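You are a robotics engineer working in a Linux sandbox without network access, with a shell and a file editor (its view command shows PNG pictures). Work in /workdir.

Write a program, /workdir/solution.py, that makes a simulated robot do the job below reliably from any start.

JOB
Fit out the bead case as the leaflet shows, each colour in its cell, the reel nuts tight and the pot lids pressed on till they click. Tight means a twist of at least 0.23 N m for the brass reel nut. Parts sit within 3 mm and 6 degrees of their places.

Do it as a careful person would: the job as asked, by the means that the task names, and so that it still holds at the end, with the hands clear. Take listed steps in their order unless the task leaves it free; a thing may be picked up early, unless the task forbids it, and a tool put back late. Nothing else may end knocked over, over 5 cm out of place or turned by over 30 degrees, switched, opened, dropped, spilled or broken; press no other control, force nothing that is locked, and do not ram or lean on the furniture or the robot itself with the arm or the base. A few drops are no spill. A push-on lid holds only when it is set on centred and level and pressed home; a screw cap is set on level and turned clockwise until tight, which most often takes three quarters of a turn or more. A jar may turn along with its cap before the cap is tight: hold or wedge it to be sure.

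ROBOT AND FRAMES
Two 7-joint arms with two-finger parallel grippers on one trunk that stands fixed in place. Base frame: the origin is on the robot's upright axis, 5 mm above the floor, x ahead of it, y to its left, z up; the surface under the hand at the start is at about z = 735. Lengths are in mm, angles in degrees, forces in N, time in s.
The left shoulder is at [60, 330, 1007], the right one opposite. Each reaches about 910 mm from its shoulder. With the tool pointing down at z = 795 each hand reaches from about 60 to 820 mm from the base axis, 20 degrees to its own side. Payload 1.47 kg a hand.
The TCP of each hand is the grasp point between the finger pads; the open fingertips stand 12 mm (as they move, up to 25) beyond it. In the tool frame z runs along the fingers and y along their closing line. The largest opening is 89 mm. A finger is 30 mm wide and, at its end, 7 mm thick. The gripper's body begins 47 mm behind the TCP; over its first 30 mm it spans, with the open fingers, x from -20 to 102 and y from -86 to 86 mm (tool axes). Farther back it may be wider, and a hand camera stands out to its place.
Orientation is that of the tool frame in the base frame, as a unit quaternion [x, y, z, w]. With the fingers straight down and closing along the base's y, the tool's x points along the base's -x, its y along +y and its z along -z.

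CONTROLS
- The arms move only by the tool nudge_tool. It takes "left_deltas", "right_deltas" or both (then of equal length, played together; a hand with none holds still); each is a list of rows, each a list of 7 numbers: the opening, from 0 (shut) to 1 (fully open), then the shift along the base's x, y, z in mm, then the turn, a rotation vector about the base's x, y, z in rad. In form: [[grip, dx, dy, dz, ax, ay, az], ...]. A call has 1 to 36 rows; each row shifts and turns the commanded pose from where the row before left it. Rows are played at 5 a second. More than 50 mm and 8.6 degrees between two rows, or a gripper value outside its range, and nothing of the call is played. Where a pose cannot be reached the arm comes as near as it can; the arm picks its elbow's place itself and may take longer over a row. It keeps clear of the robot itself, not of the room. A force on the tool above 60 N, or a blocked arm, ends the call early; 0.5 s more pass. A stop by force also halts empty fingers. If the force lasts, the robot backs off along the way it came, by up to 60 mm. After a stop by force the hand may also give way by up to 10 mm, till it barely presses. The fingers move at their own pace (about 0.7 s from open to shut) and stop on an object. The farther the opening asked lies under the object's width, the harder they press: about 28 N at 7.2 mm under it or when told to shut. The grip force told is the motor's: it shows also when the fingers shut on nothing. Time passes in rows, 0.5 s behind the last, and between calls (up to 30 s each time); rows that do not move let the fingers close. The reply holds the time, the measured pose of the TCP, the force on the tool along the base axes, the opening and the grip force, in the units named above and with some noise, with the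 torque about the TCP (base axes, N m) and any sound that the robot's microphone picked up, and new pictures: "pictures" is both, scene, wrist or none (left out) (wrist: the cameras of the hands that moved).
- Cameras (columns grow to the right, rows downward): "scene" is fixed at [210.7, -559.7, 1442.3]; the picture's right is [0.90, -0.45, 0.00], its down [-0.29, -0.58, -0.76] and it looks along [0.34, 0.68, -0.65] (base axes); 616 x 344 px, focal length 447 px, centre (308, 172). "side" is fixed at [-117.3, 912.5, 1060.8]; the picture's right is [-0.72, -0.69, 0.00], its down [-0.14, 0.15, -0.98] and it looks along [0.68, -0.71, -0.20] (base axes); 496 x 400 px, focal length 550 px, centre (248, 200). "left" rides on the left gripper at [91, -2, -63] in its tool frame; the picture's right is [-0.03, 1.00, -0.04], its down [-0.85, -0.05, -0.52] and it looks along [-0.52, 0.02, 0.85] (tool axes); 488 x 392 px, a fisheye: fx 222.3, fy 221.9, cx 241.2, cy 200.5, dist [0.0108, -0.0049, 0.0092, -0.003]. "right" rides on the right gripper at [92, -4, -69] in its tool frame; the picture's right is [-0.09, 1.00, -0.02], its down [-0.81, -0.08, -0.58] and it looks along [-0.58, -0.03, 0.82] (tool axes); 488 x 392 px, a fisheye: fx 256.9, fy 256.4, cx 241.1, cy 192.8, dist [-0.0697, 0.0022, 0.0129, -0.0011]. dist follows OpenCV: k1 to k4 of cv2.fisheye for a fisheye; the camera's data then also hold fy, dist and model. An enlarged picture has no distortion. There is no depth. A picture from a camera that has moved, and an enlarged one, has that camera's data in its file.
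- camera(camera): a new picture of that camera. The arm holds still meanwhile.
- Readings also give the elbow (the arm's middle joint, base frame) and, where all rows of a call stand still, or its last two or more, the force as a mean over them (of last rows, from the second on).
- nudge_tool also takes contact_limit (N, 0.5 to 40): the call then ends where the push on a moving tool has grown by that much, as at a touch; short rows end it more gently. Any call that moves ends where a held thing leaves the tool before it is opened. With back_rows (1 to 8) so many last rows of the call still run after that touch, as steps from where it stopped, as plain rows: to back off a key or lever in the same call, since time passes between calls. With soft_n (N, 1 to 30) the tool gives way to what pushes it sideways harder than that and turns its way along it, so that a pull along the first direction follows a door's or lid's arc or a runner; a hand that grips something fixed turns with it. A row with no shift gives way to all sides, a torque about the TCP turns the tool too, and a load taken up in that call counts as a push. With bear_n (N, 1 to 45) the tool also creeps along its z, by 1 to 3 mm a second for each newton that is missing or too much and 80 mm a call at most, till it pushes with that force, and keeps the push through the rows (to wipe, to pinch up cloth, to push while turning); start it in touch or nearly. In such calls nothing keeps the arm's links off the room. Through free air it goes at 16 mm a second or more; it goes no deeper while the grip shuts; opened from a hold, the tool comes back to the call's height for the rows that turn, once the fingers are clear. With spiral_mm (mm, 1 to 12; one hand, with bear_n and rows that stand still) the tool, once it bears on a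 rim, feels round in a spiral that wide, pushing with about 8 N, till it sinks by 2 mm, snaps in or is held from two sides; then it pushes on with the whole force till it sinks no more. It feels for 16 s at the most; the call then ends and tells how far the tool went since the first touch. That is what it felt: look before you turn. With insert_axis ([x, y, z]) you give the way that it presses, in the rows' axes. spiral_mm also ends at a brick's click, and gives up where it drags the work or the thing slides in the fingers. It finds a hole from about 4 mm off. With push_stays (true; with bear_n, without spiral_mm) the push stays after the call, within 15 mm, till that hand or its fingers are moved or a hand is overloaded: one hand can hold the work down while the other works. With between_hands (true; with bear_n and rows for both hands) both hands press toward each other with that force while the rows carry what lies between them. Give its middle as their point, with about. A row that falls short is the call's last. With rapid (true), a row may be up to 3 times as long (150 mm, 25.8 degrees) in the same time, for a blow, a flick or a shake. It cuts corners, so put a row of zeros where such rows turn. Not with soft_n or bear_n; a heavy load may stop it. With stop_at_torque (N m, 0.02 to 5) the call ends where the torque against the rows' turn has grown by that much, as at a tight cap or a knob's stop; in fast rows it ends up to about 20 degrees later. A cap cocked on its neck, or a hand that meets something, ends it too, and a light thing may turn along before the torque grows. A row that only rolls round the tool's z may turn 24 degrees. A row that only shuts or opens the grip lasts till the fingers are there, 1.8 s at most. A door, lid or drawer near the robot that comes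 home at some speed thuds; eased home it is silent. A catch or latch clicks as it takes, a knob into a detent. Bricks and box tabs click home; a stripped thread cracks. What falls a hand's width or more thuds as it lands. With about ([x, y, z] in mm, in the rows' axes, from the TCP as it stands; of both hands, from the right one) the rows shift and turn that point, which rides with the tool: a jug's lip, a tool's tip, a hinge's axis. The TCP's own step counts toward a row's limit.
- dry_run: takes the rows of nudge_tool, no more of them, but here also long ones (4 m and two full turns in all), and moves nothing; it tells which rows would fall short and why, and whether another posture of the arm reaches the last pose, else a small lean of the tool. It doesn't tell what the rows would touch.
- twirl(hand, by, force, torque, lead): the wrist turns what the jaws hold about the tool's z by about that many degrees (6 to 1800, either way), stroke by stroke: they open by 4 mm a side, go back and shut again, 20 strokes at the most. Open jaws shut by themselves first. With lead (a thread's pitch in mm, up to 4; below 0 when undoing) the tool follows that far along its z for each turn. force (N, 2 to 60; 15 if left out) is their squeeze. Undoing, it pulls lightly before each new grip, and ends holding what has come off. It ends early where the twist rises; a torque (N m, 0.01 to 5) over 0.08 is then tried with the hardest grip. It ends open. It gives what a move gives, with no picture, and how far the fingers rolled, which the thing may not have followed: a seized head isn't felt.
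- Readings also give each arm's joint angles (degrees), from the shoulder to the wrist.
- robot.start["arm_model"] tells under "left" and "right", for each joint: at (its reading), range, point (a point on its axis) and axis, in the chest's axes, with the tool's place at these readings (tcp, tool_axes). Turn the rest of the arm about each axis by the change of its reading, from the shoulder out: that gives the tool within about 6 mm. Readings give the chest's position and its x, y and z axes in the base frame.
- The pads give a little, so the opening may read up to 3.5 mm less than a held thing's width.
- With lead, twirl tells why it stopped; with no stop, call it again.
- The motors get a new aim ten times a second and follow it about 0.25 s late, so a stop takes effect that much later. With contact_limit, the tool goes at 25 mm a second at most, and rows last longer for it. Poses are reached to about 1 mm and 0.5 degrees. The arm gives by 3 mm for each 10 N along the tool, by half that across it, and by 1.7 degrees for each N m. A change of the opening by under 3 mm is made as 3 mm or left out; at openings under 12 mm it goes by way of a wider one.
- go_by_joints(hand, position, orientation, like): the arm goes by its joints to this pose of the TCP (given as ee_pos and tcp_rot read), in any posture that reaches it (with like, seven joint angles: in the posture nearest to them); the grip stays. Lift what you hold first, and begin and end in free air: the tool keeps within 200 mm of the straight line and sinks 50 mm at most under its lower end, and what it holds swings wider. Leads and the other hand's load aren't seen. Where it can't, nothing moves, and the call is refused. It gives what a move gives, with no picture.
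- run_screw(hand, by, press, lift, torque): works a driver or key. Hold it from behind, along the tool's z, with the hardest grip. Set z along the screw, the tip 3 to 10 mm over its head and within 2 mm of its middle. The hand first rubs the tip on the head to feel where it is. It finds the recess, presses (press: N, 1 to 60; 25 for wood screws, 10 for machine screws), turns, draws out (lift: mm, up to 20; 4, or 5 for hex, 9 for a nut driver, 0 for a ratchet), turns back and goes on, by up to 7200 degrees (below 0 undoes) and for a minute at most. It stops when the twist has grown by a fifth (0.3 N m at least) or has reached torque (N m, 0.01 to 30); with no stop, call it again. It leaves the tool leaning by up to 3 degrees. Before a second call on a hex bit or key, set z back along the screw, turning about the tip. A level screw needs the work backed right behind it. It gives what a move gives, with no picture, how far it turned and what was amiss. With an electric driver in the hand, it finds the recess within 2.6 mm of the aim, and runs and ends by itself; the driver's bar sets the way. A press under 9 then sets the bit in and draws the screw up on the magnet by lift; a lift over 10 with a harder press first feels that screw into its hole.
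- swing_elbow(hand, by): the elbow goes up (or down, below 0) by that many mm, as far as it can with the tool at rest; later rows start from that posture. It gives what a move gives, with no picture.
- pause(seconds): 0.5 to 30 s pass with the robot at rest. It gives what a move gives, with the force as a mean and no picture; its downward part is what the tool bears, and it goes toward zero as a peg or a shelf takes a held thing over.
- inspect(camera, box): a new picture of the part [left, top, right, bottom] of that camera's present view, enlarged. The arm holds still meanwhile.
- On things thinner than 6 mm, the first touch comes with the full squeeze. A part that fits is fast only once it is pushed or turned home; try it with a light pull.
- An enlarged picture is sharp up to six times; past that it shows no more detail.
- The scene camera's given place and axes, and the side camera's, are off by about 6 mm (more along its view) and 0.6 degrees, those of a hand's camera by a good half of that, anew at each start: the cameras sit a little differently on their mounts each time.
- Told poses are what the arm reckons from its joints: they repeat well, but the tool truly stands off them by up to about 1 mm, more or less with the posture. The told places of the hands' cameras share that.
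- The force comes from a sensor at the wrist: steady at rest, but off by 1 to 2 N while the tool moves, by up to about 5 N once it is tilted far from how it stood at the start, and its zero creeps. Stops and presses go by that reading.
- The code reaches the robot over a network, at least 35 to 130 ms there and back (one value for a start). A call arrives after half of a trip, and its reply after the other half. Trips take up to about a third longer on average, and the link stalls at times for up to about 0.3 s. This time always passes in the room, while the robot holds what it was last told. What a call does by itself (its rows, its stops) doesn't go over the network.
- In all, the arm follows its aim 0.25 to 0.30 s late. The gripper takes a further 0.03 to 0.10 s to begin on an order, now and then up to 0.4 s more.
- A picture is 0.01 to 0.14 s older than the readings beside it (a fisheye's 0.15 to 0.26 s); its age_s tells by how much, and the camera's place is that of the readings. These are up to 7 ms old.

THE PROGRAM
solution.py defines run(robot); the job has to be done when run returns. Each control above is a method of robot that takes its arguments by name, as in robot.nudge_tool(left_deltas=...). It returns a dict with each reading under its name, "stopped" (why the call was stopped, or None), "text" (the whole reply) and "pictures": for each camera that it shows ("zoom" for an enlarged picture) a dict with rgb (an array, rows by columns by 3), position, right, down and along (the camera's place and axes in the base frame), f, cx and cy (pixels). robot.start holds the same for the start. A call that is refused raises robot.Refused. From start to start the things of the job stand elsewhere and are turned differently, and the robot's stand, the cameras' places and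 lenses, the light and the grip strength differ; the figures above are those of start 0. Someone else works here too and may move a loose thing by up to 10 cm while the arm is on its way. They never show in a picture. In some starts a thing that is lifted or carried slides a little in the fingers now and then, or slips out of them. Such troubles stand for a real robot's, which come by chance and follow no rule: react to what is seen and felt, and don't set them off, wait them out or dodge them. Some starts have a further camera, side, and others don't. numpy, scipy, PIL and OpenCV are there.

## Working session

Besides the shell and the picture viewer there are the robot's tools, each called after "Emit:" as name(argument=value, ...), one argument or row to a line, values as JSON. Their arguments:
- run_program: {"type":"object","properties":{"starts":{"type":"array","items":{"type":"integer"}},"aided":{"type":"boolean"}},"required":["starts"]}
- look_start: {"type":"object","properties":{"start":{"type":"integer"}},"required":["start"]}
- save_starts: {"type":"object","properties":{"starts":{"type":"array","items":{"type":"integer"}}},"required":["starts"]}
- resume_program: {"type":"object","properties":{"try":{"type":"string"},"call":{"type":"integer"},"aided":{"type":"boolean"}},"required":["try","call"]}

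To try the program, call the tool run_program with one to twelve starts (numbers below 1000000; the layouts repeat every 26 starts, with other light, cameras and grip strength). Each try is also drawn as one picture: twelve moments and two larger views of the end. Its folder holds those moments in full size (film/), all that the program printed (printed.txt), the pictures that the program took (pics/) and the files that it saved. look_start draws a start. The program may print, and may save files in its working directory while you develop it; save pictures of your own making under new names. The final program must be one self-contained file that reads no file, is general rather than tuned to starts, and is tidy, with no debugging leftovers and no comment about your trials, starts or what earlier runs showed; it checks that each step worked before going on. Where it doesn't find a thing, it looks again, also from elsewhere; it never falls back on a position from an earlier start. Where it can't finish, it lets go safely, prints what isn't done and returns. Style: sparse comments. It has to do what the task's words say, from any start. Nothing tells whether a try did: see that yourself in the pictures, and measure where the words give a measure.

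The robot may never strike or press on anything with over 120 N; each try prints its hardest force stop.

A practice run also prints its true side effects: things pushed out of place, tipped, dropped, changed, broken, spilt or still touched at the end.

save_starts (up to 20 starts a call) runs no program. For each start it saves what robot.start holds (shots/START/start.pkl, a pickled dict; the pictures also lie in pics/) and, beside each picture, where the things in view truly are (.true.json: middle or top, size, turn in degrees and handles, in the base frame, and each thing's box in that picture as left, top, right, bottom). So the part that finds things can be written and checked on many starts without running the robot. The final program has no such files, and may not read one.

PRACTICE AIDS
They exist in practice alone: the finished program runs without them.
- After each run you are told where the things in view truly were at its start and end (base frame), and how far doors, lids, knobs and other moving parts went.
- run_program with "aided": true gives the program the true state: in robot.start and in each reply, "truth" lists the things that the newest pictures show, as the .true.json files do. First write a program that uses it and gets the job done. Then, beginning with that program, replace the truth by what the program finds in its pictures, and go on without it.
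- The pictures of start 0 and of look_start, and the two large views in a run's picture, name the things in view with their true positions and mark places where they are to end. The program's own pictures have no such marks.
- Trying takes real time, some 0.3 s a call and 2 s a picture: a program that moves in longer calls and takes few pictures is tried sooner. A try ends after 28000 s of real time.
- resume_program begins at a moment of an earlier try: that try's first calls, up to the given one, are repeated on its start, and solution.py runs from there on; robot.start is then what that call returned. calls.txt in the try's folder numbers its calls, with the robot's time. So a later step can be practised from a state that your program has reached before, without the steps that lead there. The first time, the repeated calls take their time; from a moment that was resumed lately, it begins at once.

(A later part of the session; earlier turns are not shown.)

```bash
cd /workdir && cat src/c_edges.py src/c_shapes.py src/d_find.py src/e_leaflet.py
```

```text
RED, BLUE, YELLOW, LIGHT, ANY = np.array([[1, 0, 0], [0, 0, 1], [0.5, 0.5, -1], [0.33, 0.33, 0.33], [0, 0, 0]])


def gripper_boxes(opening):
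    """The hand as boxes (low corner, high corner) in its tool frame."""
    tip, y = fingertip(opening), opening / 2
    wide = max(60, y + 42)
    half = np.array([[[-15, y, tip - 42], [15, y + 7, tip]], [[-7, y, tip - 42], [7, y + 14, tip - 11]],
                     [[-18, y, -60], [18, y + 27, tip - 41]], [[-20, 0, -80], [20, wide, tip - 58]],
                     [[-42, 0, -300], [48, 64, -58]], [[48, 0, -130], [112, 26, -45]]])
    return np.concatenate([half, np.sort(half * [1, -1, 1], axis=1)])


def clearance(pos, axes, opening, points):
    local, boxes = ((points - pos) @ axes)[:, None], gripper_boxes(opening)
    return norm(local - np.clip(local, boxes[:, 0], boxes[:, 1]), axis=2).min(initial=99)


def seen(view, points):
    """Which points lie in the picture and are not behind the camera's own fingers."""
    pixels = view.project(points)
    good = ((pixels > 2) & (pixels < np.array(view.rgb.shape[1::-1]) - 3)).all(-1)
    pos, axes, opening = view.tool
    eye, rays = (view.pos - pos) @ axes, (points - view.pos) @ axes + 1e-9
    for low, high in gripper_boxes(opening):
        if high[0] < eye[0]:
            a, b = (low - 1 - eye) / rays, (high + 1 - eye) / rays
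            enter, leave = np.minimum(a, b).max(-1), np.maximum(a, b).min(-1)
            good &= (enter > leave) | (enter > 1) | (leave < 0)
    return good


def edge(points, along, across, change):
    """Rows of: point, direction of the edge, direction across it, and the colour that grows that way."""
    return np.hstack(np.broadcast_arrays(np.atleast_2d(points), along, across, change)).astype(float)


def line(a, b, across, change, count):
    along = np.subtract(b, a)
    return edge(np.linspace(a, b, count), along / norm(along), across, change)


def hoop(radius, z, change, count=48):
    return edge(radius * circle(count) + z * UP, np.cross(UP, circle(count)), circle(count), change)


def match_edges(view, edges, pos, axes, reach):
    """Seeks each edge point up to reach mm across its edge; gives the rows found, their pixels and normals."""
    points = pos + edges[:, :3] @ axes.T
    pixels = view.project(points)
    along = view.project(points + 0.1 * edges[:, 3:6] @ axes.T) - pixels
    normals = along[:, ::-1] * [1, -1] / (norm(along, axis=1)[:, None] + 1e-9)
    across = view.project(points + 0.1 * edges[:, 6:9] @ axes.T) - pixels
    normals *= np.sign((normals * across).sum(1))[:, None]
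    width = float(np.clip(reach * view.f / norm(pos - view.pos), 2, 60))
    offsets = np.arange(-int(2 * width) - 4, int(2 * width) + 5) / 2
    image = cv2.GaussianBlur(view.rgb.astype(np.float32), (0, 0), 0.7)
    grid = pixels[:, None] + offsets[:, None] * normals[:, None]
    profile = sum(view.sample(grid + k * (normals[:, ::-1] * [1, -1])[:, None], image) for k in (-1.5, 0, 1.5)) / 3
    slope = ndimage.gaussian_filter1d(profile, 1.2, axis=1, order=1, mode='nearest') * 2 / view.white
    score = np.where(edges[:, 9:].any(1)[:, None], (slope * edges[:, None, 9:]).sum(2), norm(slope, axis=2) / 2)
    score *= ((grid > 3) & (grid < np.array(view.rgb.shape[1::-1]) - 4)).all(2)
    best = (score * np.exp(-0.5 * (offsets / width) ** 2))[:, 4:-4].argmax(1) + 4
    before, peak, after = (score[np.arange(len(edges)), best + k] for k in (-1, 0, 1))
    visible = seen(view, points)
    found = visible & (peak > 0.012) & (peak >= before) & (peak >= after)
    shift = offsets[best] + 0.25 * (after - before) / np.maximum(2 * peak - before - after, 1e-9)
    return found, pixels + shift[:, None] * normals, normals, visible.sum()


def fit(views, shape, place, spread, reaches, roughness=0.12):
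    """Fits a shape to the pictures' edges.

    place(x) gives the shape's position and scaled axes; x starts at zero and is expected within spread.
    shape(eye) gives the edges to be seen from eye, in the shape's own frame.
    Returns x and the share of the edge points that agree with it.
    """
    spread = np.array(spread, float)
    x, share = 0 * spread, 0.
    for reach in reaches:
        pos, axes = place(x)
        matches, total = [], 0
        for view in views:
            edges = shape(np.linalg.solve(axes, view.pos - pos))
            found, pixels, normals, count = match_edges(view, edges, pos, axes, max(reach, 4 * roughness))
            grain = np.hypot(0.4, roughness * view.f / norm(pos - view.pos))
            matches.append((view, edges[found, :3], pixels[found], normals[found] / grain))
            total += count

        def misses(x):
            pos, axes = place(x)
            return np.concatenate([((v.project(pos + p @ axes.T) - at) * n).sum(1) for v, p, at, n in matches])
        for soft in (4 * reach, 2 * reach, reach, reach):
            miss = misses(x)
            slopes = np.array([misses(x + step) - miss for step in np.diag(spread * 1e-3)]).T * 1e3
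            weighted = slopes.T * 0.2 / (1 + (miss / max(soft, 1)) ** 2)
            x = x - spread * np.linalg.solve(weighted @ slopes + np.eye(len(x)), weighted @ miss + x / spread)
        share = (abs(misses(x)) < 2.5).sum() / max(total, 20)
    return x, share


def barrel(eye, radius, low, high, change):
    """The outline of a cylinder about z."""
    foot, top = hoop(radius, low, change), hoop(radius, high, change)
    near = circle(48) @ eye > radius
    edges = [foot[near == (eye[2] > low)], top[near == (eye[2] < high)]]
    if norm(eye[:2]) > 1.5 * radius:
        for side in (-1, 1):
            out = rz(bearing(eye) + side * np.degrees(np.arccos(radius / norm(eye[:2]))))[:, 0]
            edges.append(line(radius * out + low * UP, radius * out + high * UP, out, change, int((high - low) / 2.2)))
    return np.vstack(edges)


def case_edges(eye):
    edges = []
    for k in range(4):
        (depth, width), (out, along, _) = np.roll(CASE_HALF, k), rz(90 * k).T

        def side(inset, z, change):
            middle, half = (depth - inset) * out + z * UP, (width - inset - 3) * along
            edges.append(line(middle - half, middle + half, out, change, int(width / 3)))
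        side(WALL, RIM, RED)
        if eye @ out < depth - 3:
            side(0, RIM, BLUE)
        elif eye @ out - depth > 0.12 * eye[2]:
            side(0, 0, BLUE)
            side(0, RIM, -RED)
    return np.vstack(edges)


def divider_edges(eye, half):
    """The top's outline; where a face shows as a mere sliver, that face's foot."""
    (along, across, _), height = np.eye(3), HEIGHT['long divider']
    edges = []
    for side in (-1, 1):
        face, end = side * THICKNESS / 2 * across, side * half * along
        for out, run, count in ((face, 0.97 * end, int(half / 3)), (end, 0.3 * face, 5)):
            slant = (eye - out) @ out / norm(out) / eye[2]
            middle = out + height * UP * (not 0 < slant < 0.12)
            edges.append(line(middle - run, middle + run, out, -LIGHT if out is face and slant >= 0.12 else ANY, count))
    return np.vstack(edges)


class Part:
    """A thing of the set; pos is the middle of its foot."""

    def __init__(self, kind, pos, yaw=0, colour=(1, 1, 1)):
        self.kind, self.pos, self.axes, self.colour = kind, np.array(pos, float), rz(yaw), np.array(colour, float)
        self.seat, self.share, self.round = None, 0, kind in RADIUS
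        self.size = np.array([2 * {**RADIUS, **HALF_LENGTH}.get(kind, 0), WIDTH.get(kind, 0), HEIGHT[kind]])

    def tilted(self, turn):
        self.axes = self.axes @ spin(turn)
        self.pos = self.pos + self.size[2] * (UP - self.axes[:, 2])
        return self

    def leeway(self):
        """How far off a first sighting may be, along and about the part's axes."""
        return [4, 4, 8, 12, 12, 0] if self.round else [6, 4, 8, 8 * (self.kind in HALF_LENGTH), 5, 8]

    def roughness(self):
        return 0.45 if self.kind == 'pot' else 0.2 if self.kind in HALF_LENGTH else 0.12

    def chroma(self):
        return (self.colour - self.colour.mean()) / norm(self.colour - self.colour.mean())

    def edges(self, eye):
        top = HEIGHT[self.kind]
        if self.kind == 'case':
            return case_edges(eye)
        if self.kind == 'reel':
            return np.vstack([hoop(12.7, top, -LIGHT), hoop(19.5, top, LIGHT)])
        if self.kind == 'lid':
            return np.vstack([hoop(16.1, top, ANY), barrel(eye, RADIUS['lid'], 0, top - 0.8, ANY)])
        if self.kind == 'nut':
            return np.vstack([hoop(4, top, ANY, 20), barrel(eye, RADIUS['nut'], 0.8, top - 0.55, -YELLOW)])
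        if self.kind == 'pot':
            return barrel(eye, 20.2, 5.5, BEADS_TOP, -self.chroma())
        return divider_edges(eye, HALF_LENGTH[self.kind])


class Fallen(Part):
    """A lid on its head, a flat divider with its top toward -y, or another part on its side with its top toward x."""

    def __init__(self, kind, pos, yaw=0, colour=(1, 1, 1)):
        super().__init__(kind, pos, yaw, colour)
        self.round = kind == 'lid'
        self.size = self.size[[0, 1, 2] if self.round else [2, 1, 0] if kind in RADIUS else [0, 2, 1]]

    def roughness(self):
        return 0.45 if self.kind in ROLLING else 0.2

    def edges(self, eye):
        along, across, half_up = np.diag(self.size / 2)
        if self.kind == 'lid':
            return np.vstack([hoop(20.7, self.size[2], LIGHT), hoop(RADIUS['lid'], self.size[2], -LIGHT)])
        if self.kind in HALF_LENGTH:
            return np.vstack([line(out - 0.9 * run + 2 * half_up, out + 0.9 * run + 2 * half_up, out, ANY, 20)
                              for out, run in ((along, across), (-along, across), (across, along), (-across, along))])
        eye = (eye + along - half_up)[::-1]
        radius, low, high = {'pot': (20.2, 2, 43), 'reel': (20.3, 2, 31.4), 'nut': (11, 0.6, 11.4)}[self.kind]
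        edges = barrel(eye, radius, low, high, -self.chroma())
        if self.kind == 'reel':
            flanges = barrel(eye, RADIUS['reel'], 0.4, 33, ANY)
            joins = [hoop(radius, z, ANY)[circle(48) @ eye > radius] for z in (low, high)]
            edges = np.vstack([edges[edges[:, 5] != 0], flanges[flanges[:, 5] == 0], *joins])
        edges = edges[:, [2, 1, 0, 5, 4, 3, 8, 7, 6, 9, 10, 11]]
        edges[:, :3] += half_up - along
        return edges

    def marks(self):
        """Points that tell top from foot: they run across a divider's notches or lie on a pot's open beads."""
        if self.kind in HALF_LENGTH:
            return corners(np.linspace(-0.3, 0.3, 140) * self.size[0], [-8 if self.kind == 'long divider' else 8], [THICKNESS])
        return corners([BEADS_TOP - self.size[0] / 2], range(-9, 10), np.arange(-9, 10) + self.size[2] / 2)


def blend(views, grid):
    """The colours at a grid of points as a mean over the views, with the table's colour as white."""
    total, weights = np.zeros(grid.shape, np.float32), np.full(grid.shape[:2], 1e-4, np.float32)
    for view in views:
        coarse = grid[::4, ::4]
        rays = coarse - view.pos
        weight = ndimage.uniform_filter(seen(view, coarse) * 1., 5) * 2 - 1
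        weight = np.maximum(weight, 0) ** 2 * (rays[..., 2] / norm(rays, axis=2)) ** 4
        for box in ndimage.find_objects((weight > 1e-3) * 1):
            part = tuple(slice(4 * b.start, 4 * b.stop) for b in box)
            fine = cv2.resize(weight[box], grid[part].shape[1::-1])
            total[part] += fine[..., None] * (view.sample(view.project(grid[part])) / view.white - 1)
            weights[part] += fine
    return 1 + total / weights[..., None]


def level(middle, half, step):
    x, y = (np.arange(-int(h / step), int(h / step) + 1) * step for h in np.broadcast_to(half, 2))
    return middle + corners(x, y, [0]).reshape(len(x), len(y), 3)


def hsv(colours):
    colours = np.asarray(colours, np.float32)
    return np.moveaxis(cv2.cvtColor(colours.reshape(-1, 1, 3), cv2.COLOR_RGB2HSV).reshape(colours.shape), -1, 0)


def ramp(value, zero, one):
    return np.clip((value - zero) / (one - zero), 0, 1)


def correlate(image, pattern, mask, noise):
    """Normalised correlation; contrast below noise counts for little."""
    image, mask = image.astype(np.float32), mask / mask.sum()
    pattern = pattern - (pattern * mask).sum()
    pattern = pattern / np.sqrt((pattern ** 2 * mask).sum())
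    variance = cv2.filter2D(image ** 2, -1, mask) - cv2.filter2D(image, -1, mask) ** 2
    return cv2.filter2D(image, -1, pattern * mask) / np.sqrt(np.maximum(variance, 0) + noise ** 2)


def peaks(score, count, gap):
    score, found = score.copy(), []
    for _ in range(count):
        i, j = np.unravel_index(score.argmax(), score.shape)
        found.append(((i, j), float(score[i, j])))
        cv2.circle(score, (int(j), int(i)), int(gap), -1, -1)
    return found


def round_score(kind, image, step, upturned):
    """How much each spot of a level picture looks like the top of this kind of part; step is in nominal mm."""
    r = norm(level(0 * UP, RADIUS[kind] + 6, step), axis=2)
    hue, saturation, value = hsv(image)

    def mean(feature, low, high):
        band = ((r >= low) & (r < high)).astype(float)
        return cv2.filter2D(feature.astype(np.float32), -1, band / band.sum())

    def band(low, high):
        return ramp(r, low - 0.8, low + 0.8) * ramp(r, high + 0.8, high - 0.8)
    if kind == 'lid':
        ring = band(20.7, 23) + 0.4 * (r > 23) if upturned else band(16, 22.3) + 0.3 * (r < 16)
        score = correlate(image.min(2), ring, (r > 13) & (r < 26), 0.03)
        return score * ramp(mean(saturation, 0, 21), 0.3, 0.2)
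    if kind == 'reel':
        score = correlate(image.min(2), band(3.5, 12.8) + band(20.2, 22), r < 22, 0.04)
        return score * ramp(mean(saturation, 14, 19), 0.15, 0.3)
    if kind == 'nut':
        score = correlate(image[..., 0] + image[..., 1] - 2 * image[..., 2], band(3.3, 11), r < 15, 0.08)
        return score * ramp(mean(abs(hue - BRASS_HUE) < 22, 5, 10), 0.5, 0.85)
    grain = abs(value - cv2.GaussianBlur(value, (0, 0), 2.5 / step)) / (value + 0.1)
    score = correlate(saturation, band(-9, 20), r < 27, 0.05)
    return score * ramp(mean(saturation, 0, 15), 0.3, 0.45) * ramp(mean(grain, 0, 13), 0.008, 0.028)


def spot_round(kind, views, middle, half, scale, count, upturned=False):
    """The likeliest places of such parts standing on the level of middle: (foot, score, colour)."""
    rise, step = scale * (BEADS_TOP if kind == 'pot' else HEIGHT[kind]) * UP, 1.25
    points = level(middle + rise, half, step)
    image = blend(views, points)
    low, high = {'reel': (14.5, 18.5), 'pot': (0, 14)}.get(kind, (5, 10))
    spots = []
    for at, score in peaks(round_score(kind, image, step / scale, upturned), count, 1.8 * RADIUS[kind] / step):
        r = norm(points - points[at], axis=2) / scale
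        spots.append((points[at] - rise, score, np.median(image[(r > low) & (r < high)], axis=0)))
    return spots


def birch(image, width):
    """How much each spot looks like a strip of pale wood that is under width pixels wide."""
    red, green, blue = np.moveaxis(image, 2, 0)
    disc = cv2.getStructuringElement(cv2.MORPH_ELLIPSE, (width, width))
    ridge = cv2.morphologyEx(red + green - blue, cv2.MORPH_TOPHAT, disc)
    return ramp(ridge, 0, 0.35) * ramp(red / (green + 0.01), 1.36, 1.24) * ramp(blue / (green + 0.01), 0.99, 0.92)


def spot_dividers(kinds, views, middle, half, scale, yaws, barred):
    """The likeliest place of each divider, long before short: (foot, score, yaw)."""
    rise, step = scale * HEIGHT[kinds[0]] * UP, 1.5
    points = level(middle + rise, half, step)
    ridge = birch(blend(views, points), 7) * ~barred(points)
    spots = []
    for kind in kinds:
        length = scale * HALF_LENGTH[kind]
        offsets, best = level(0 * UP, length + 14, step), (-1,)
        for yaw in yaws:
            along, across, _ = np.moveaxis(abs(offsets @ rz(yaw)), 2, 0)
            top, beyond = ramp(across, 2.5, 0.5) * (along < length), (across < 3) & (abs(along - length - 8) < 5)
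            score = cv2.filter2D(ridge, -1, (top - beyond) / top.sum())
            at = np.unravel_index(score.argmax(), score.shape)
            best = max(best, (float(score[at]), at, yaw))
        score, at, yaw = best
        ridge_line = np.array(at)[:, None] + np.linspace(-1, 1, 120) * length / step * rz(yaw)[:2, :1]
        weakest = ndimage.map_coordinates(ndimage.maximum_filter(ridge, 3), ridge_line, order=1).reshape(5, -1).mean(1).min()
        spots.append((points[at] - rise, min(score, 1.5 * weakest), yaw))
        if spots[-1][1] > 0.5 or kind == kinds[-1]:
            ridge[(abs((points - points[at]) @ rz(yaw)) < [length + 10, 12, 1]).all(2)] = 0
    return spots


def spot_lying(size, hue, views, middle, half, barred):
    """The likeliest places of a thing of this size and hue, or of pale wood: (foot, score, yaw, colour)."""
    rise, step = size[2] / 2 * UP, 2.5
    points, offsets = level(middle + rise, half, step), level(0 * UP, norm(size) / 2 + 8, step)
    image = blend(views, points)
    hues, saturation, _ = hsv(image)
    like = birch(image, 19) if hue is None else ramp(abs(wrap(hues - hue)), 28, 16) * ramp(saturation, 0.25, 0.4)
    like, yaws, scores = like * ~barred(points), range(0, 180, 3 if hue is None else 15), []
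    for yaw in yaws:
        out = (abs(offsets @ rz(yaw)) - size / 2)[..., :2].max(2)
        inside, around = out < 0, abs(out - 6) < 3
        scores.append(cv2.filter2D(like, -1, inside / inside.sum() - around / around.sum()))
    turn, colours = np.argmax(scores, axis=0), cv2.blur(image, (3, 3))
    return [(points[at] - rise, score, yaws[turn[at]], colours[at]) for at, score in peaks(np.max(scores, axis=0), 3, 12)]


def spot_case(views, middle, half):
    """The case's rough place, from its dark lining inside the brown rim: (rim's middle, score, yaw)."""
    points, offsets = level(middle, half, 4), level(0 * UP, 160, 4)
    image = blend(views, points)
    dark, brown = ramp(image.max(2), 0.75, 0.45), ramp(image[..., 0] - image[..., 2], 0.05, 0.25)
    best = (-9,)
    for yaw in range(0, 180, 3):
        out = (abs(offsets @ rz(yaw))[..., :2] - [124, 65]).max(2)
        lining, rim, around = out < -18, abs(out + 5) < 6, abs(out - 14) < 5
        score = (cv2.filter2D(dark, -1, lining / lining.sum() - around / around.sum()) +
                 cv2.filter2D(brown, -1, rim / rim.sum() - lining / lining.sum()))
        at = np.unravel_index(score.argmax(), score.shape)
        best = max(best, (float(score[at]) / 2, at, yaw))
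    return points[best[1]], best[0], best[2]


def spot_clutter(views, middle, half):
    """The points of a level that don't look like bare table."""
    ground = level(middle, half, 2.5)
    image = blend(views, ground)
    light, tinge = image.min(2), np.ptp(cv2.blur(image, (5, 5)), axis=2)
    busy = (cv2.morphologyEx(light, cv2.MORPH_GRADIENT, np.ones((3, 3))) > 0.15) | (light < 0.55) | (tinge > 0.05)
    return ground[::2, ::2][busy[::2, ::2]]


def on_own_table(foot, views):
    """1 if the top around foot has this table's tint, 0 if it is a neighbour's, and 0.7 if glare hides the tint."""
    tops = [(view.sample(view.project(foot + 26 * circle(40))) + 1, view.hand.tint) for view in views]
    shares = [(np.ptp(top / top.mean(1)[:, None] - tint, axis=1) < 0.04).mean()
              for top, tint in tops if np.median(top.max(1)) < 255]
    return ramp(max(shares), 0.1, 0.25) if shares else 0.7


def triangulate(views):
    """Points in space from features that two views share."""
    sift, matcher, found, points = cv2.SIFT_create(500), cv2.BFMatcher(), [], [np.zeros((0, 3))]
    for view in views:
        keys, looks = sift.detectAndCompute(cv2.cvtColor(view.rgb, cv2.COLOR_RGB2GRAY), None)
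        if len(keys) > 1:
            found.append((view.pos, view.ray(np.array([k.pt for k in keys])), looks))
    for i, (eye, rays, looks) in enumerate(found):
        for other_eye, other_rays, other_looks in found[:i]:
            base = other_eye - eye
            if 100 < norm(base) < 320:
                pairs = np.array([(m.queryIdx, m.trainIdx) for m, second in matcher.knnMatch(looks, other_looks, 2)
                                  if m.distance < 0.8 * second.distance], int).reshape(-1, 2)
                a, b = rays[pairs[:, 0]], other_rays[pairs[:, 1]]
                normal = np.cross(a, b)
                depth = (np.cross(base, b) * normal).sum(1) / (normal ** 2).sum(1)
                meet = (abs(normal @ base) < 2 * norm(normal, axis=1)) & (depth > 100) & (depth < 800)
                points.append(eye + a[meet] * depth[meet, None])
    return np.vstack(points)


class Leaflet:
    """The leaning leaflet: its foot, its axes (back, left, up the page) and the colours of its plan from above."""
    LEAN, WIDTH, TALL, PLAN_AT, PLAN_SCALE = 30, 435, 340, -103, 0.56

    def __init__(self, views, points, level_z):
        self.score, self.colours = 0.45, None
        points = points[(points[:, 2] > level_z + 25) & (points[:, 0] > 600)] - level_z * UP
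        for _ in range(3):
            if len(points) < 12:
                break
            best, setback = (0,), points[:, 2] * np.tan(np.radians(self.LEAN))
            for yaw in np.arange(-50, 50, 0.5):
                depths = np.sort(points @ rz(yaw)[:, 0] - setback)
                counts = np.searchsorted(depths, depths + 6) - np.arange(len(depths))
                best = max(best, (counts.max(), yaw, depths[counts.argmax() + counts.max() // 2]))
            _, yaw, depth = best
            back, left, _ = (points @ rz(yaw)).T
            on_page = abs(back - setback - depth) < 7
            self.seek_plan(views, rz(yaw) @ [depth, np.median(left[on_page]), level_z], rz(yaw) @ spin([0, self.LEAN, 0]))
            points = points[~on_page]

    def seek_plan(self, views, foot, axes):
        page = level(np.array([50., 0, 0]), (60, 400), 1.25)[..., ::-1]
        image = blend(views, foot + page @ axes.T)
        image /= np.median(image[image.min(2) >= np.percentile(image.min(2), 60)], axis=0)
        offsets = level(0 * UP, (48, 84), 1.25)[..., 1::-1] * [-1, 1]
        for size in np.arange(0.88, 1.13, 0.02):
            plan = offsets / (size * self.PLAN_SCALE)
            out, r = (abs(plan) - CASE_HALF).max(2), norm(plan[:, :, None] - CELLS, axis=3)
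            score = (correlate(image.min(2), out > 0, out < 9, 0.05) +
                     correlate(image.max(2), r.min(2) < 21, r.min(2) < 26, 0.03)) / 2
            at = np.unravel_index(score.argmax(), score.shape)
            if score[at] > self.score:
                plan = (page - page[at])[..., 1:] * [-1, 1] / (size * self.PLAN_SCALE)
                paper = np.median(image[abs((abs(plan) - CASE_HALF).max(2) - 7) < 3], axis=0)
                self.colours = [np.median(image[abs(norm(plan - cell, axis=2) - middle) < half], axis=0) / paper
                                for cell, (middle, half) in zip(CELLS, ([(17, 2.5)] + [(0, 13)] * 3) * 2)]
                self.score, self.axes, self.size = score[at], axes, size
                self.foot = foot + axes[:, 1] * (page[at][1] - size * self.PLAN_AT)

    def points(self):
        page = corners([0], np.linspace(-0.52, 0.52, 32) * self.WIDTH, np.linspace(0, self.TALL, 24))
        return self.foot + self.size * page @ self.axes.T

    def covers(self, points):
        back, left, _ = np.moveaxis(flat(points - self.foot) @ self.axes, -1, 0)
        return (back > -10) & (abs(left) < self.size * self.WIDTH / 2 + back)
```

```bash
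cd /workdir && cat dev/off.py dev/build.sh dev/at.py tmp/tr.sh; ls dev runs/039_start12 shots | head -90
```

```text
import glob,pickle,sys,os,time
for _f in sorted(glob.glob('/workdir/src/*.py')): exec(compile(open(_f).read(),_f,'exec'))
np.set_printoptions(precision=2, suppress=True, linewidth=200)
class FH: pass
def load(run,tags=None,mounts=None):
    if not run.startswith('/'): run='/workdir/runs/'+run
    D=pickle.load(open(run+'/log.pkl','rb')); F=sorted(glob.glob(run+'/pics/*_zoom.png'),key=lambda f:int(os.path.basename(f).split('_')[0]))[-len(D['log']):]
    assert len(F)==len(D['log']),(len(F),len(D['log']))
    V=[]
    for e,f in zip(D['log'],F):
        if tags and not any(e['tag'].startswith(t) for t in tags): continue
        h=None
        if 'p' in e:
            h=FH(); h.pos=np.array(e['p']); h.axes=Rotation.from_quat(e['quat']).as_matrix(); h.opening=e['o']; h.name=e['hand']; h.tint=(D.get('tints') or {}).get(e['hand']); h.mount=(mounts or D.get('mounts') or {}).get(e['hand'],np.zeros(6))
        v=View(dict(e['pic'],rgb=cv2.imread(f)[...,::-1].copy()),h); v.tag=e['tag']; v.n=e['n']; v.e=e; v.file=f; V.append(v)
    return D,V
def truths(D):
    T={}
    for e in [D['start']]+D['log']:
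        for t in e.get('truth') or []: T[(t['name'],tuple(np.round(np.array(t['centre'])/8)))]=t
    return list(T.values())
def tile(ims,cols,out='/workdir/tmp/a.png',scale=1):
    if scale!=1: ims=[cv2.resize(np.asarray(i,np.float32),None,fx=scale,fy=scale,interpolation=cv2.INTER_AREA if scale<1 else cv2.INTER_CUBIC) for i in ims]
    h=max(i.shape[0] for i in ims); w=max(i.shape[1] for i in ims); rows=(len(ims)+cols-1)//cols
    M=np.zeros((rows*h,cols*w,3),np.uint8)
    for k,i in enumerate(ims): M[k//cols*h:k//cols*h+i.shape[0],k%cols*w:k%cols*w+i.shape[1]]=np.clip(i if i.ndim==3 else i[...,None],0,255)
    if out: cv2.imwrite(out,M[...,::-1])
    return M
def dots(im,px,col=(255,0,0),r=0):
    for p in np.reshape(px,(-1,2)):
        if np.all(np.abs(p)<5000): cv2.circle(im,(int(round(p[0])),int(round(p[1]))),r,col,-1)
    return im
def label(im,t,at=(3,12)): cv2.putText(im,t,at,0,.42,(0,0,0),3); cv2.putText(im,t,at,0,.42,(255,255,0),1); return im
import io,zlib
class Up(pickle.Unpickler):
    def persistent_load(s,i): return None if i=='robot' else np.zeros(i,np.uint8) if isinstance(i,tuple) else globals()[i]
def job_at(D,n=None):
    n=n or min(D['check']); return Up(io.BytesIO(zlib.decompress(D['check'][n]))).load()
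def upgrade(job):
    b=job.bench
    for p in [b.case,*b.loose,*b.fitted,*[s.part for s in job.steps if s.part]]:
        if not hasattr(p,'size'): q=Part(p.kind,p.pos); p.size,p.round=q.size,q.round
    for s in job.steps: s.__dict__.setdefault('stray',None); s.__dict__.setdefault('taken',None)
    return job
_ja=job_at
def job_at(D,n=None): return upgrade(_ja(D,n))
#!/bin/bash
# build.sh main [run call]
cd /workdir; cat src/*.py dev/wrap.py dev/$1.py > solution.py
if [ -n "$2" ]; then python - "$2" "$3" <<'P'
import sys,pickle,base64
D=pickle.load(open('/workdir/runs/'+sys.argv[1]+'/log.pkl','rb')); n=int(sys.argv[2])
open('/workdir/solution.py','a').write(f"\nSTATE_N={n}\nSTATE={base64.b64encode(D['check'][n])!r}\n")
P
fi
python -m pyflakes solution.py 2>/dev/null | grep -v "STATE\|imported but\|redefinition"; python -c "import ast;ast.parse(open('/workdir/solution.py').read())"
exec(open('/workdir/dev/off.py').read())
ims=[]
for a in sys.argv[1:]:
    run,x,y,r,*n=a.split(','); D,V=load(run); c=np.array([float(x),float(y),job_at(D).bench.level+15]); r=float(r)
    V=[v for v in V if not n or v.n<=int(n[0])][-30:]
    vs=sorted([v for v in V if seen(v,c+0.6*r*circle(8)).all()],key=lambda v:norm(v.pos-c))
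    vs=[vs[0],next((v for v in vs if norm(v.pos-vs[0].pos)>100),vs[0])]
    for v in vs:
        p=v.project(c).astype(int); q=int(r*v.f/norm(v.pos-c))
        ims.append(label(cv2.resize(cv2.getRectSubPix(v.rgb,(2*q,2*q),tuple(map(float,p))),(300,300),interpolation=cv2.INTER_CUBIC),f'{run} {v.n}'))
tile(ims,4)
#!/bin/bash
awk -v a=$2 -v b=$3 '/^  #/{n=substr($1,2)+0} n>=a&&n<=b' /workdir/runs/$1/trace.txt | grep -E "^(  #|  fit|[A-Z]{4}|<run|[a-z]|[A-Za-z]*Error)" | sed -E 's/ +/ /g; s/\[ /[/g; s/ \]/]/g; s/\.( |\])/\1/g; s/stopped in row ([0-9]+) .{0,14}: the force on the tool changed.*/TOUCH\1/; s/<do_step//; s/<put_in//; s/-0( |\])/0\1/g; s/ q \[[^]]*\]//; s/; the commanded pose.*//' | cut -c1-${4:-200}
dev:
a1.py
a2.py
a3.py
a4.py
at.py
b1.py
b2.py
build.sh
c1.py
crop.py
dims.py
dims2.py
e1.py
e10.py
e11.py
e12.py
e13.py
e14.py
e15.py
e16.py
e2.py
e3.py
e4.py
e5.py
e6.py
e7.py
e8.py
e9.py
ed.py
m1.py
m2.py
m3.py
m4.py
m5.py
m6.py
multi.sh
off.py
q1.py
q2.py
q3.py
raw.py
replay.py
score.py
sh.py
shares.py
show.py
slides.py
stat.py
sum.py
t1.py
t2.py
t3.py
t4.py
truth.py
v0.py
wrap.py
x0.py
x1.py

runs/039_start12:
calls.txt
film
film.png
log.pkl
pics
printed.txt
solution.py
trace.txt

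shots:
0
1
10
11
2
26
27
3
4
5
52
53
6
7
8
9
```

```bash
cd /workdir && cat dev/wrap.py dev/m1.py dev/ed.py; cat runs/039_start12/printed.txt | cut -c1-200 | head -40; grep -n -E "^(STEP|Setback|<|  fit)" runs/039_start12/trace.txt | head -40 | cut -c1-220
```

```text
# ---- dev wrapper ----
import pickle, time, traceback, sys, io, base64, zlib
np.set_printoptions(precision=2, suppress=True, linewidth=250)
LOG=[]; FITS=[]; OUT=open('trace.txt','w'); SPY=[None]; CHECK={}
def say(*a): print(*a,file=OUT); OUT.flush()
def callers(n=3):
    f=sys._getframe(2); names=[]
    while f:
        if isinstance(f.f_locals.get('self'),(Job,Bench,Hand)) and f.f_code.co_name[0]!='<' and f.f_code.co_name not in('play','look','look_at','look_with_load','shift','wrapped'): names.append(f.f_code.co_name)
        f=f.f_back
    return '<'.join(names[:n])
class Spy:
    def __init__(s,robot): s.r=robot; s.start=robot.start; s.Refused=robot.Refused; s.last=robot.start; s.n=0; s.truth=robot.start.get('truth'); SPY[0]=s
    def __getattr__(s,name):
        if name.startswith('__'): raise AttributeError(name)
        def call(**k):
            s.n+=1
            r=getattr(s.r,name)(**k)
            if 'left_ee_pos' in r:
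                s.last=r; c=k.get('hand') or ('left' if 'left_deltas' in k else 'right')
                ax=Rotation.from_quat(r[c+'_tcp_rot']).as_matrix()
                known=('ee_pos','tcp_rot','ft_force','wrist_torque','opening','grip_force','joint angles','elbow','time_s','mean force')
                extra=[l[:150] for l in r['text'].split('\n') if not any(l.split(':')[0].endswith(x) or l.startswith('chest') for x in known) and 'allow a turn' not in l]
                say(f"  #{s.n} t{r['time_s']:.0f} {c[0].upper()} {callers()}",np.array(r[c+'_ee_pos']),np.round(attitude(ax),1),'F',np.array(r[c+'_ft_force']),'T',r[c+'_wrist_torque'][2],'o',r[c+'_opening'],*(['g',r[c+'_grip_force']] if 'jaws' in callers() else []),'q',np.array(r[c+'_joint angles']).astype(int)[[0,2,4,6]],*extra)
            if r.get('truth'): s.truth=r['truth']
            if name=='inspect':
                p=dict(r['pictures']['zoom']); p.pop('rgb'); c=k['camera']
                e=dict(tag=callers(1),n=s.n,t=s.last.get('time_s'),hand=c,pic=p,box=k['box'],truth=r.get('truth'))
                if c in('left','right'): e.update(p=s.last[c+'_ee_pos'],quat=s.last[c+'_tcp_rot'],o=s.last[c+'_opening'],q=s.last[c+'_joint angles'])
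                LOG.append(e)
            return r
        return call
_look=Hand.look
def look(self,points):
    v=_look(self,points); v.n=SPY[0].n; return v
Hand.look=look
_refine=Bench.refine
def wrapped(self,part,views,leeway,*a):
    p0,a0=part.pos.copy(),part.axes.copy(); ok=_refine(self,part,views,leeway,*a); who=callers(2)
    if not who.startswith(('sightings','take_stock')):
        mid=(part.pos+self.top(part))/2
        T=[t for t in SPY[0].truth or [] if t['name'].endswith(part.kind) and norm(mid[:2]-t['centre'][:2])<12]
        say(f'  fit {who} {part.kind}',[v.n for v in views][-3:],f'share {part.share:.2f}','d',(part.pos-p0)@a0,turn_between(a0,part.axes)@a0,'at',part.pos,*(['ERR',np.r_[mid[:2]-T[0]['centre'][:2],part.pos[2]-T[0]['foot_top_z'][0]]] if T else []))
    FITS.append(dict(who=who,kind=part.kind,views=[v.n for v in views],p0=p0,a0=a0,pos=part.pos.copy(),axes=part.axes.copy(),colour=part.colour,share=part.share,leeway=leeway,case=(self.case.pos.copy(),self.case.axes.copy())))
    return ok
Bench.refine=wrapped
class Pk(pickle.Pickler):
    def persistent_id(s,o):
        if isinstance(o,Spy): return 'robot'
        if isinstance(o,type) and globals().get(o.__name__) is o and o.__module__==__name__: return o.__name__
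        if isinstance(o,np.ndarray) and o.dtype==np.uint8 and o.ndim==3: return o.shape
class Up(pickle.Unpickler):
    def persistent_load(s,i): return SPY[0] if i=='robot' else np.zeros(i,np.uint8) if isinstance(i,tuple) else globals()[i]
def checkpoint(job):
    b=io.BytesIO(); Pk(b).dump(job); CHECK[SPY[0].n]=zlib.compress(b.getvalue())
def run(robot):
    spy=Spy(robot); job=None
    try:
        if 'STATE' in globals():
            job=Up(io.BytesIO(zlib.decompress(base64.b64decode(STATE)))).load(); spy.n=STATE_N
        else: job=Job(spy)
        main(job)
    except Exception: say(traceback.format_exc()); print(traceback.format_exc()[-400:])
    finally:
        pickle.dump(dict(start=robot.start,log=LOG,fits=FITS,check=CHECK,mounts={h.name:h.mount for h in job.hands},tints={h.name:h.tint for h in job.hands},scale=job.bench and job.bench.scale),open('log.pkl','wb'))
_do=Job.do_step
def do_step(self):
    checkpoint(self); say('STEP',self.steps[0].name,SPY[0].n); _do(self)
Job.do_step=do_step
_rec=Job.recover
def recover(self,e):
    say('TROUBLE',type(e).__name__,e); _rec(self,e)
    if self.bench: say('loose',[(p.kind,p.pos.round()) for p in self.bench.loose])
Job.recover=recover
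_gb=Job.get_bearings
def get_bearings(self):
    _gb(self); b=self.bench
    say('case',b.case.pos,bearing(b.case.axes[:,0]),b.scale,[h.mount for h in self.hands])
    say('loose',[(p.kind,p.pos.round()) for p in b.loose])
Job.get_bearings=get_bearings
def main(job):
    job.work()
    print('t',SPY[0].last['time_s'],'calls',SPY[0].n)
def sub(f,a,b):
    import glob
    f=glob.glob(f'/workdir/src/{f}*')[0]; s=open(f).read(); assert s.count(a)==1,(f,a,s.count(a)); open(f,'w').write(s.replace(a,b))
def between(f,a,b,new):
    import glob
    f=glob.glob(f'/workdir/src/{f}*')[0]; s=open(f).read(); i=s.index(a); j=s.index(b,i) if b else len(s); open(f,'w').write(s[:i]+new+s[j:])
Setback: the pictures of the case do not agree
Setback: the pictures of the case do not agree
Setback: no reel for this place is to be seen
Setback: no nut for this place is to be seen
Setback: no pot for this place is to be seen
Setback: no pot for this place is to be seen
Setback: no pot for this place is to be seen
Setback: no lid for this place is to be seen
Setback: no lid for this place is to be seen
Setback: the fingers do not get at the lid
Setback: the fingers do not get at the lid
Setback: no lid for this place is to be seen
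Setback: the fingers found nothing to press on
Setback: the case is not where it was
Setback: the fingers do not get at the lid
Not done: lid in front cell 2, lid in front cell 1
t 2595.3 calls 1711
118:STEP long divider 219
120:  fit grip<pick long divider [221] share 0.76 d [ 0.73 -0.06 -0.  ] [-0. -0.  0.] at [ 654.56 -153.63  752.04]
122:  fit grip<pick long divider [223] share 0.79 d [ 0.01 -0.21  0.17] [-0.   -0.    0.02] at [ 654.76 -153.66  752.22]
123:  fit grip<pick long divider [221, 223] share 0.87 d [ 0.62 -0.09  0.39] [-0.    0.    0.01] at [ 654.78 -153.03  752.44]
136:  fit see_load<line_up long divider [236] share 0.77 d [-0.    0.33  0.  ] [-0. -0.  0.] at [ 516.3  -132.13  852.75]
137:  fit fitted<find_case case [236] share 0.63 d [-0.46  0.39 -3.09] [-0. -0.  0.] at [ 517.47 -132.14  747.11]
138:  fit fitted<find_case case [236] share 0.74 d [ 0.48  0.34 -3.22] [-0.    0.   -0.02] at [ 517.07 -133.    746.98]
139:  fit fitted<find_case case [236] share 0.58 d [ 0.08  0.02 -2.98] [ 0.   -0.   -0.02] at [ 513.47 -142.03  747.22]
140:  fit fitted<find_case case [236] share 0.41 d [ 1.22  0.93 -0.36] [-0.   -0.    0.01] at [ 526.42 -138.07  749.84]
141:  fit fitted<find_case case [236] share 0.59 d [-0.09 -0.   -3.12] [0.   0.   0.02] at [ 520.68 -123.98  747.08]
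142:  fit fitted<find_case case [236] share 0.38 d [ 1.37 -1.6  -0.1 ] [-0. -0. -0.] at [ 506.14 -130.09  750.1 ]
144:  fit see_load<line_up long divider [238] share 0.85 d [0.01 0.35 0.  ] [-0. -0.  0.] at [ 517.1  -132.5   794.88]
145:  fit line_up<put_in case [238] share 0.85 d [-0.03 -0.29 -0.71] [-0.    0.    0.04] at [ 516.81 -132.87  746.28]
146:  fit fitted<find_case case [236, 238] share 0.78 d [-0.2  -0.15 -3.72] [-0.   -0.    0.04] at [ 517.   -132.76  746.48]
147:  fit fitted<find_case case [236, 238] share 0.77 d [-0.2  -0.15 -3.7 ] [-0.   -0.    0.04] at [ 517.01 -132.76  746.5 ]
148:  fit fitted<find_case case [236, 238] share 0.63 d [-1.86  0.04 -3.66] [-0.   -0.    0.04] at [ 514.15 -139.98  746.54]
149:  fit fitted<find_case case [236, 238] share 0.34 d [-3.46  1.15 -0.6 ] [0.   0.   0.02] at [ 528.29 -133.55  749.6 ]
150:  fit fitted<find_case case [236, 238] share 0.72 d [-0.14  0.03 -3.65] [-0.   -0.    0.04] at [ 520.66 -123.69  746.55]
151:  fit fitted<find_case case [236, 238] share 0.43 d [ 0.17 -0.32 -3.26] [-0.   -0.   -0.05] at [ 507.7  -129.22  746.94]
165:  fit fitted<find_case case [252] share 0.80 d [ 0.08  0.35 -2.86] [ 0.   -0.   -0.04] at [ 517.07 -132.64  747.34]
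166:  fit fitted<find_case case [252] share 0.78 d [-0.03  0.36 -2.81] [ 0.   -0.   -0.05] at [ 517.13 -132.54  747.39]
167:  fit fitted<find_case case [252] share 0.61 d [ 0.06  0.13 -2.26] [ 0.   -0.   -0.03] at [ 513.59 -141.69  747.94]
168:  fit fitted<find_case case [252] share 0.30 d [0. 0. 0.] [0. 0. 0.] at [ 526.02 -136.23  750.2 ]
169:  fit fitted<find_case case [252] share 0.52 d [ 0.73  0.21 -2.  ] [ 0.   -0.   -0.05] at [ 520.58 -124.46  748.2 ]
170:  fit fitted<find_case case [252] share 0.45 d [-0.05  0.75 -2.6 ] [-0.    0.   -0.01] at [ 508.85 -129.29  747.6 ]
171:  fit off_seat<make_fast long divider [252] share 0.88 d [-0.04 -0.1  -0.32] [-0.   -0.01 -0.  ] at [ 517.   -132.57  754.77]
172:  fit off_seat<make_fast long divider [252] share 0.79 d [ 0.12  0.03 -3.81] [-0.   -0.19  0.  ] at [ 517.06 -132.76  755.28]
173:  fit off_seat<make_fast long divider [252] share 0.57 d [-0.82  0.15 -5.85] [-0.    1.28 -0.  ] at [ 517.52 -131.94  757.24]
174:  fit off_seat<make_fast long divider [252] share 0.06 d [0. 0. 0.] [0. 0. 0.] at [ 517.07 -132.64  767.09]
175:  fit off_seat<make_fast long divider [252] share 0.09 d [0. 0. 0.] [0. 0. 0.] at [ 517.07 -132.64  771.09]
176:  fit off_seat<make_fast long divider [252] share 0.00 d [0. 0. 0.] [0. 0. 0.] at [ 517.07 -132.64  775.09]
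177:  fit off_seat<make_fast long divider [252] share 0.02 d [0. 0. 0.] [0. 0. 0.] at [ 517.07 -132.64  779.09]
178:  fit off_seat<make_fast long divider [252] share 0.03 d [0. 0. 0.] [0. 0. 0.] at [ 517.07 -132.64  783.09]
179:STEP short divider 1 252
181:  fit grip<pick short divider [254] share 0.75 d [-1.98  0.1  -0.  ] [ 0.    0.   -0.08] at [ 605.62 -310.57  755.44]
183:  fit grip<pick short divider [256] share 0.73 d [-0.8   0.12 -0.86] [0.   0.   0.03] at [ 606.4  -310.78  754.58]
184:  fit grip<pick short divider [254, 256] share 0.75 d [-0.08  0.05  0.01] [ 0.    0.   -0.01] at [ 605.69 -310.63  755.45]
195:  fit see_load<line_up short divider [267] share 0.72 d [-1.56  0.23  0.  ] [ 0. -0.  0.] at [538.45 -73.14 850.61]
196:  fit fitted<find_case case [267] share 0.69 d [ 0.02  0.23 -2.92] [ 0.    0.   -0.06] at [ 517.28 -132.74  747.28]
197:  fit fitted<find_case case [267] share 0.68 d [ 0.06  0.3  -2.82] [ 0.    0.   -0.03] at [ 517.33 -132.81  747.38]
```

```bash
cd /workdir && grep -E "^(case|TROUBLE)" runs/039_start*/trace.txt | grep -E ":case" | cut -c1-260; grep -E "feel_level|TROUBLE" runs/039_start12/trace.txt | head -20 | cut -c1-260
```

```text
runs/039_start12/trace.txt:case [ 516.93 -132.42  750.2 ] -111.82103399256715 1.1071426845785435 [array([-3.2 ,  5.49, -5.08,  0.14, -0.08, -0.62]), array([-1.72,  0.43,  7.2 ,  0.21, -0.49, -0.36])]
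runs/039_start13/trace.txt:case [612.62 129.14 737.  ] 100.39618496466291 0.9827813865782713 [array([ 0.32, -2.17,  8.69,  0.2 , -0.65, -0.13]), array([-0.02, -2.15, -4.3 ,  0.25,  0.34, -0.55])]
runs/039_start14/trace.txt:case [507.95  82.97 746.05] 82.67290567137098 1.0620379301782947 [array([-2.8 , -1.39,  0.1 , -0.13, -0.19,  0.01]), array([-5.76,  3.52,  0.64, -0.32,  0.19, -0.07])]
runs/039_start15/trace.txt:case [503.99   6.   745.15] -83.81275363994264 1.0437051599480096 [array([2.99, 2.44, 9.23, 0.07, 0.11, 0.05]), array([ 3.39,  3.56, -2.81,  0.25, -0.98,  0.51])]
runs/039_start16/trace.txt:case [599.04  -4.79 748.5 ] -82.6388857729778 1.0546847335440561 [array([-0.99,  1.11,  4.17, -0.32, -0.31, -0.18]), array([-2.02,  1.46,  3.73, -0.42, -0.02, -0.2 ])]
runs/039_start17/trace.txt:case [602.6  -44.37 730.9 ] -109.69346329834366 1.0235140325678946 [array([ 2.35,  3.58, 12.89, -0.26, -0.23, -0.03]), array([-1.75,  1.73,  3.32, -0.02,  0.03,  0.14])]
runs/039_start18/trace.txt:case [552.94 217.97 737.5 ] -85.74750227696548 1.0796920092853302 [array([-2.73,  2.25,  5.96,  0.08, -0.2 , -0.16]), array([ 2.07,  1.55, -6.35,  0.4 ,  0.43,  0.1 ])]
runs/039_start19/trace.txt:case [516.07 202.87 735.65] -78.31388989608185 1.0728083760847418 [array([-1.81, -0.02,  3.97,  0.51, -0.2 ,  0.11]), array([-1.6 ,  0.5 , 11.17, -0.08,  0.14,  0.3 ])]
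runs/039_start20/trace.txt:case [527.18 -37.74 749.05] -68.06871204054822 0.9823426670551593 [array([-0.51, -0.18,  2.35,  0.02, -0.2 , -0.01]), array([-1.73,  1.11,  0.31, -0.14,  0.17, -0.11])]
runs/039_start21/trace.txt:case [531.02 118.61 747.25] -75.19999075845054 1.086412642113268 [array([ 1.43, -4.8 ,  4.16, -0.24, -0.05, -0.11]), array([ 2.16, -1.36,  1.82, -0.2 ,  0.07,  0.04])]
runs/039_start22/trace.txt:case [524.11  69.63 739.4 ] 89.0158217070647 1.0310423076871957 [array([ 1.85, -1.07, 10.71, -0.1 , -0.12,  0.05]), array([-2.33, -6.52, -6.57, -0.86,  0.55, -0.17])]
runs/039_start23/trace.txt:case [632.41  -0.76 732.25] -67.2780542717824 1.0509005451143838 [array([ 1.33, -0.33,  1.83,  0.33, -0.39, -0.22]), array([ 1.7 ,  3.66, -6.45,  0.35, -0.3 ,  0.13])]
TROUBLE Lost the pictures of the case do not agree
TROUBLE Lost the pictures of the case do not agree
  #211 t334 L go<travel<feel_level [620.9 180.3 787.2] [-15.1   0. ] F [-0.5 -0.7  0.2] T -0.01 o 0.0 q [ 8  7 -5  3]
  #212 t337 L feel<feel_level<get_bearings [621.1 180.2 778.6] [-15.1   0. ] F [-0.3  0.1  0.3] T -0.01 o 0.0 q [ 8  7 -5  3] stopped in row 14 (left hand): the force on the tool changed by as much as was asked; the commanded pose now lies on the row's line, a
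  #213 t338 L feel_level<get_bearings<get_bearings [619.8 180.6 818.7] [-15.1   0. ] F [-0.4 -0.4 -0.1] T -0.01 o 0.0 q [ 8  7 -5  3]
  #217 t348 R go<travel<feel_level [ 470.  -419.7  786.7] [-15.2  -0.5] F [-0.6 -0.4  0.8] T 0.0 o 0.0 q [-24  11  -3   5]
  #218 t353 R feel<feel_level<get_bearings [ 469.7 -419.8  771.8] [-15.2  -0.5] F [-0.6  0.1  1.2] T -0.01 o 0.0 q [-23  11  -4   6] stopped in row 21 (right hand): the force on the tool changed by as much as was asked; the commanded pose now lies on the row's
  #219 t354 R feel_level<get_bearings<get_bearings [ 469.6 -419.7  811.4] [-15.2  -0.5] F [-0.3  0.   0. ] T -0.01 o 0.0 q [-24  11  -2   4]
TROUBLE Lost no reel for this place is to be seen
TROUBLE Lost no nut for this place is to be seen
TROUBLE Lost no pot for this place is to be seen
TROUBLE Lost no pot for this place is to be seen
TROUBLE Lost no pot for this place is to be seen
TROUBLE Lost no lid for this place is to be seen
TROUBLE Lost no lid for this place is to be seen
TROUBLE Blocked the fingers do not get at the lid
TROUBLE Blocked the fingers do not get at the lid
TROUBLE Lost no lid for this place is to be seen
TROUBLE Trouble the fingers found nothing to press on
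TROUBLE Lost the case is not where it was
```

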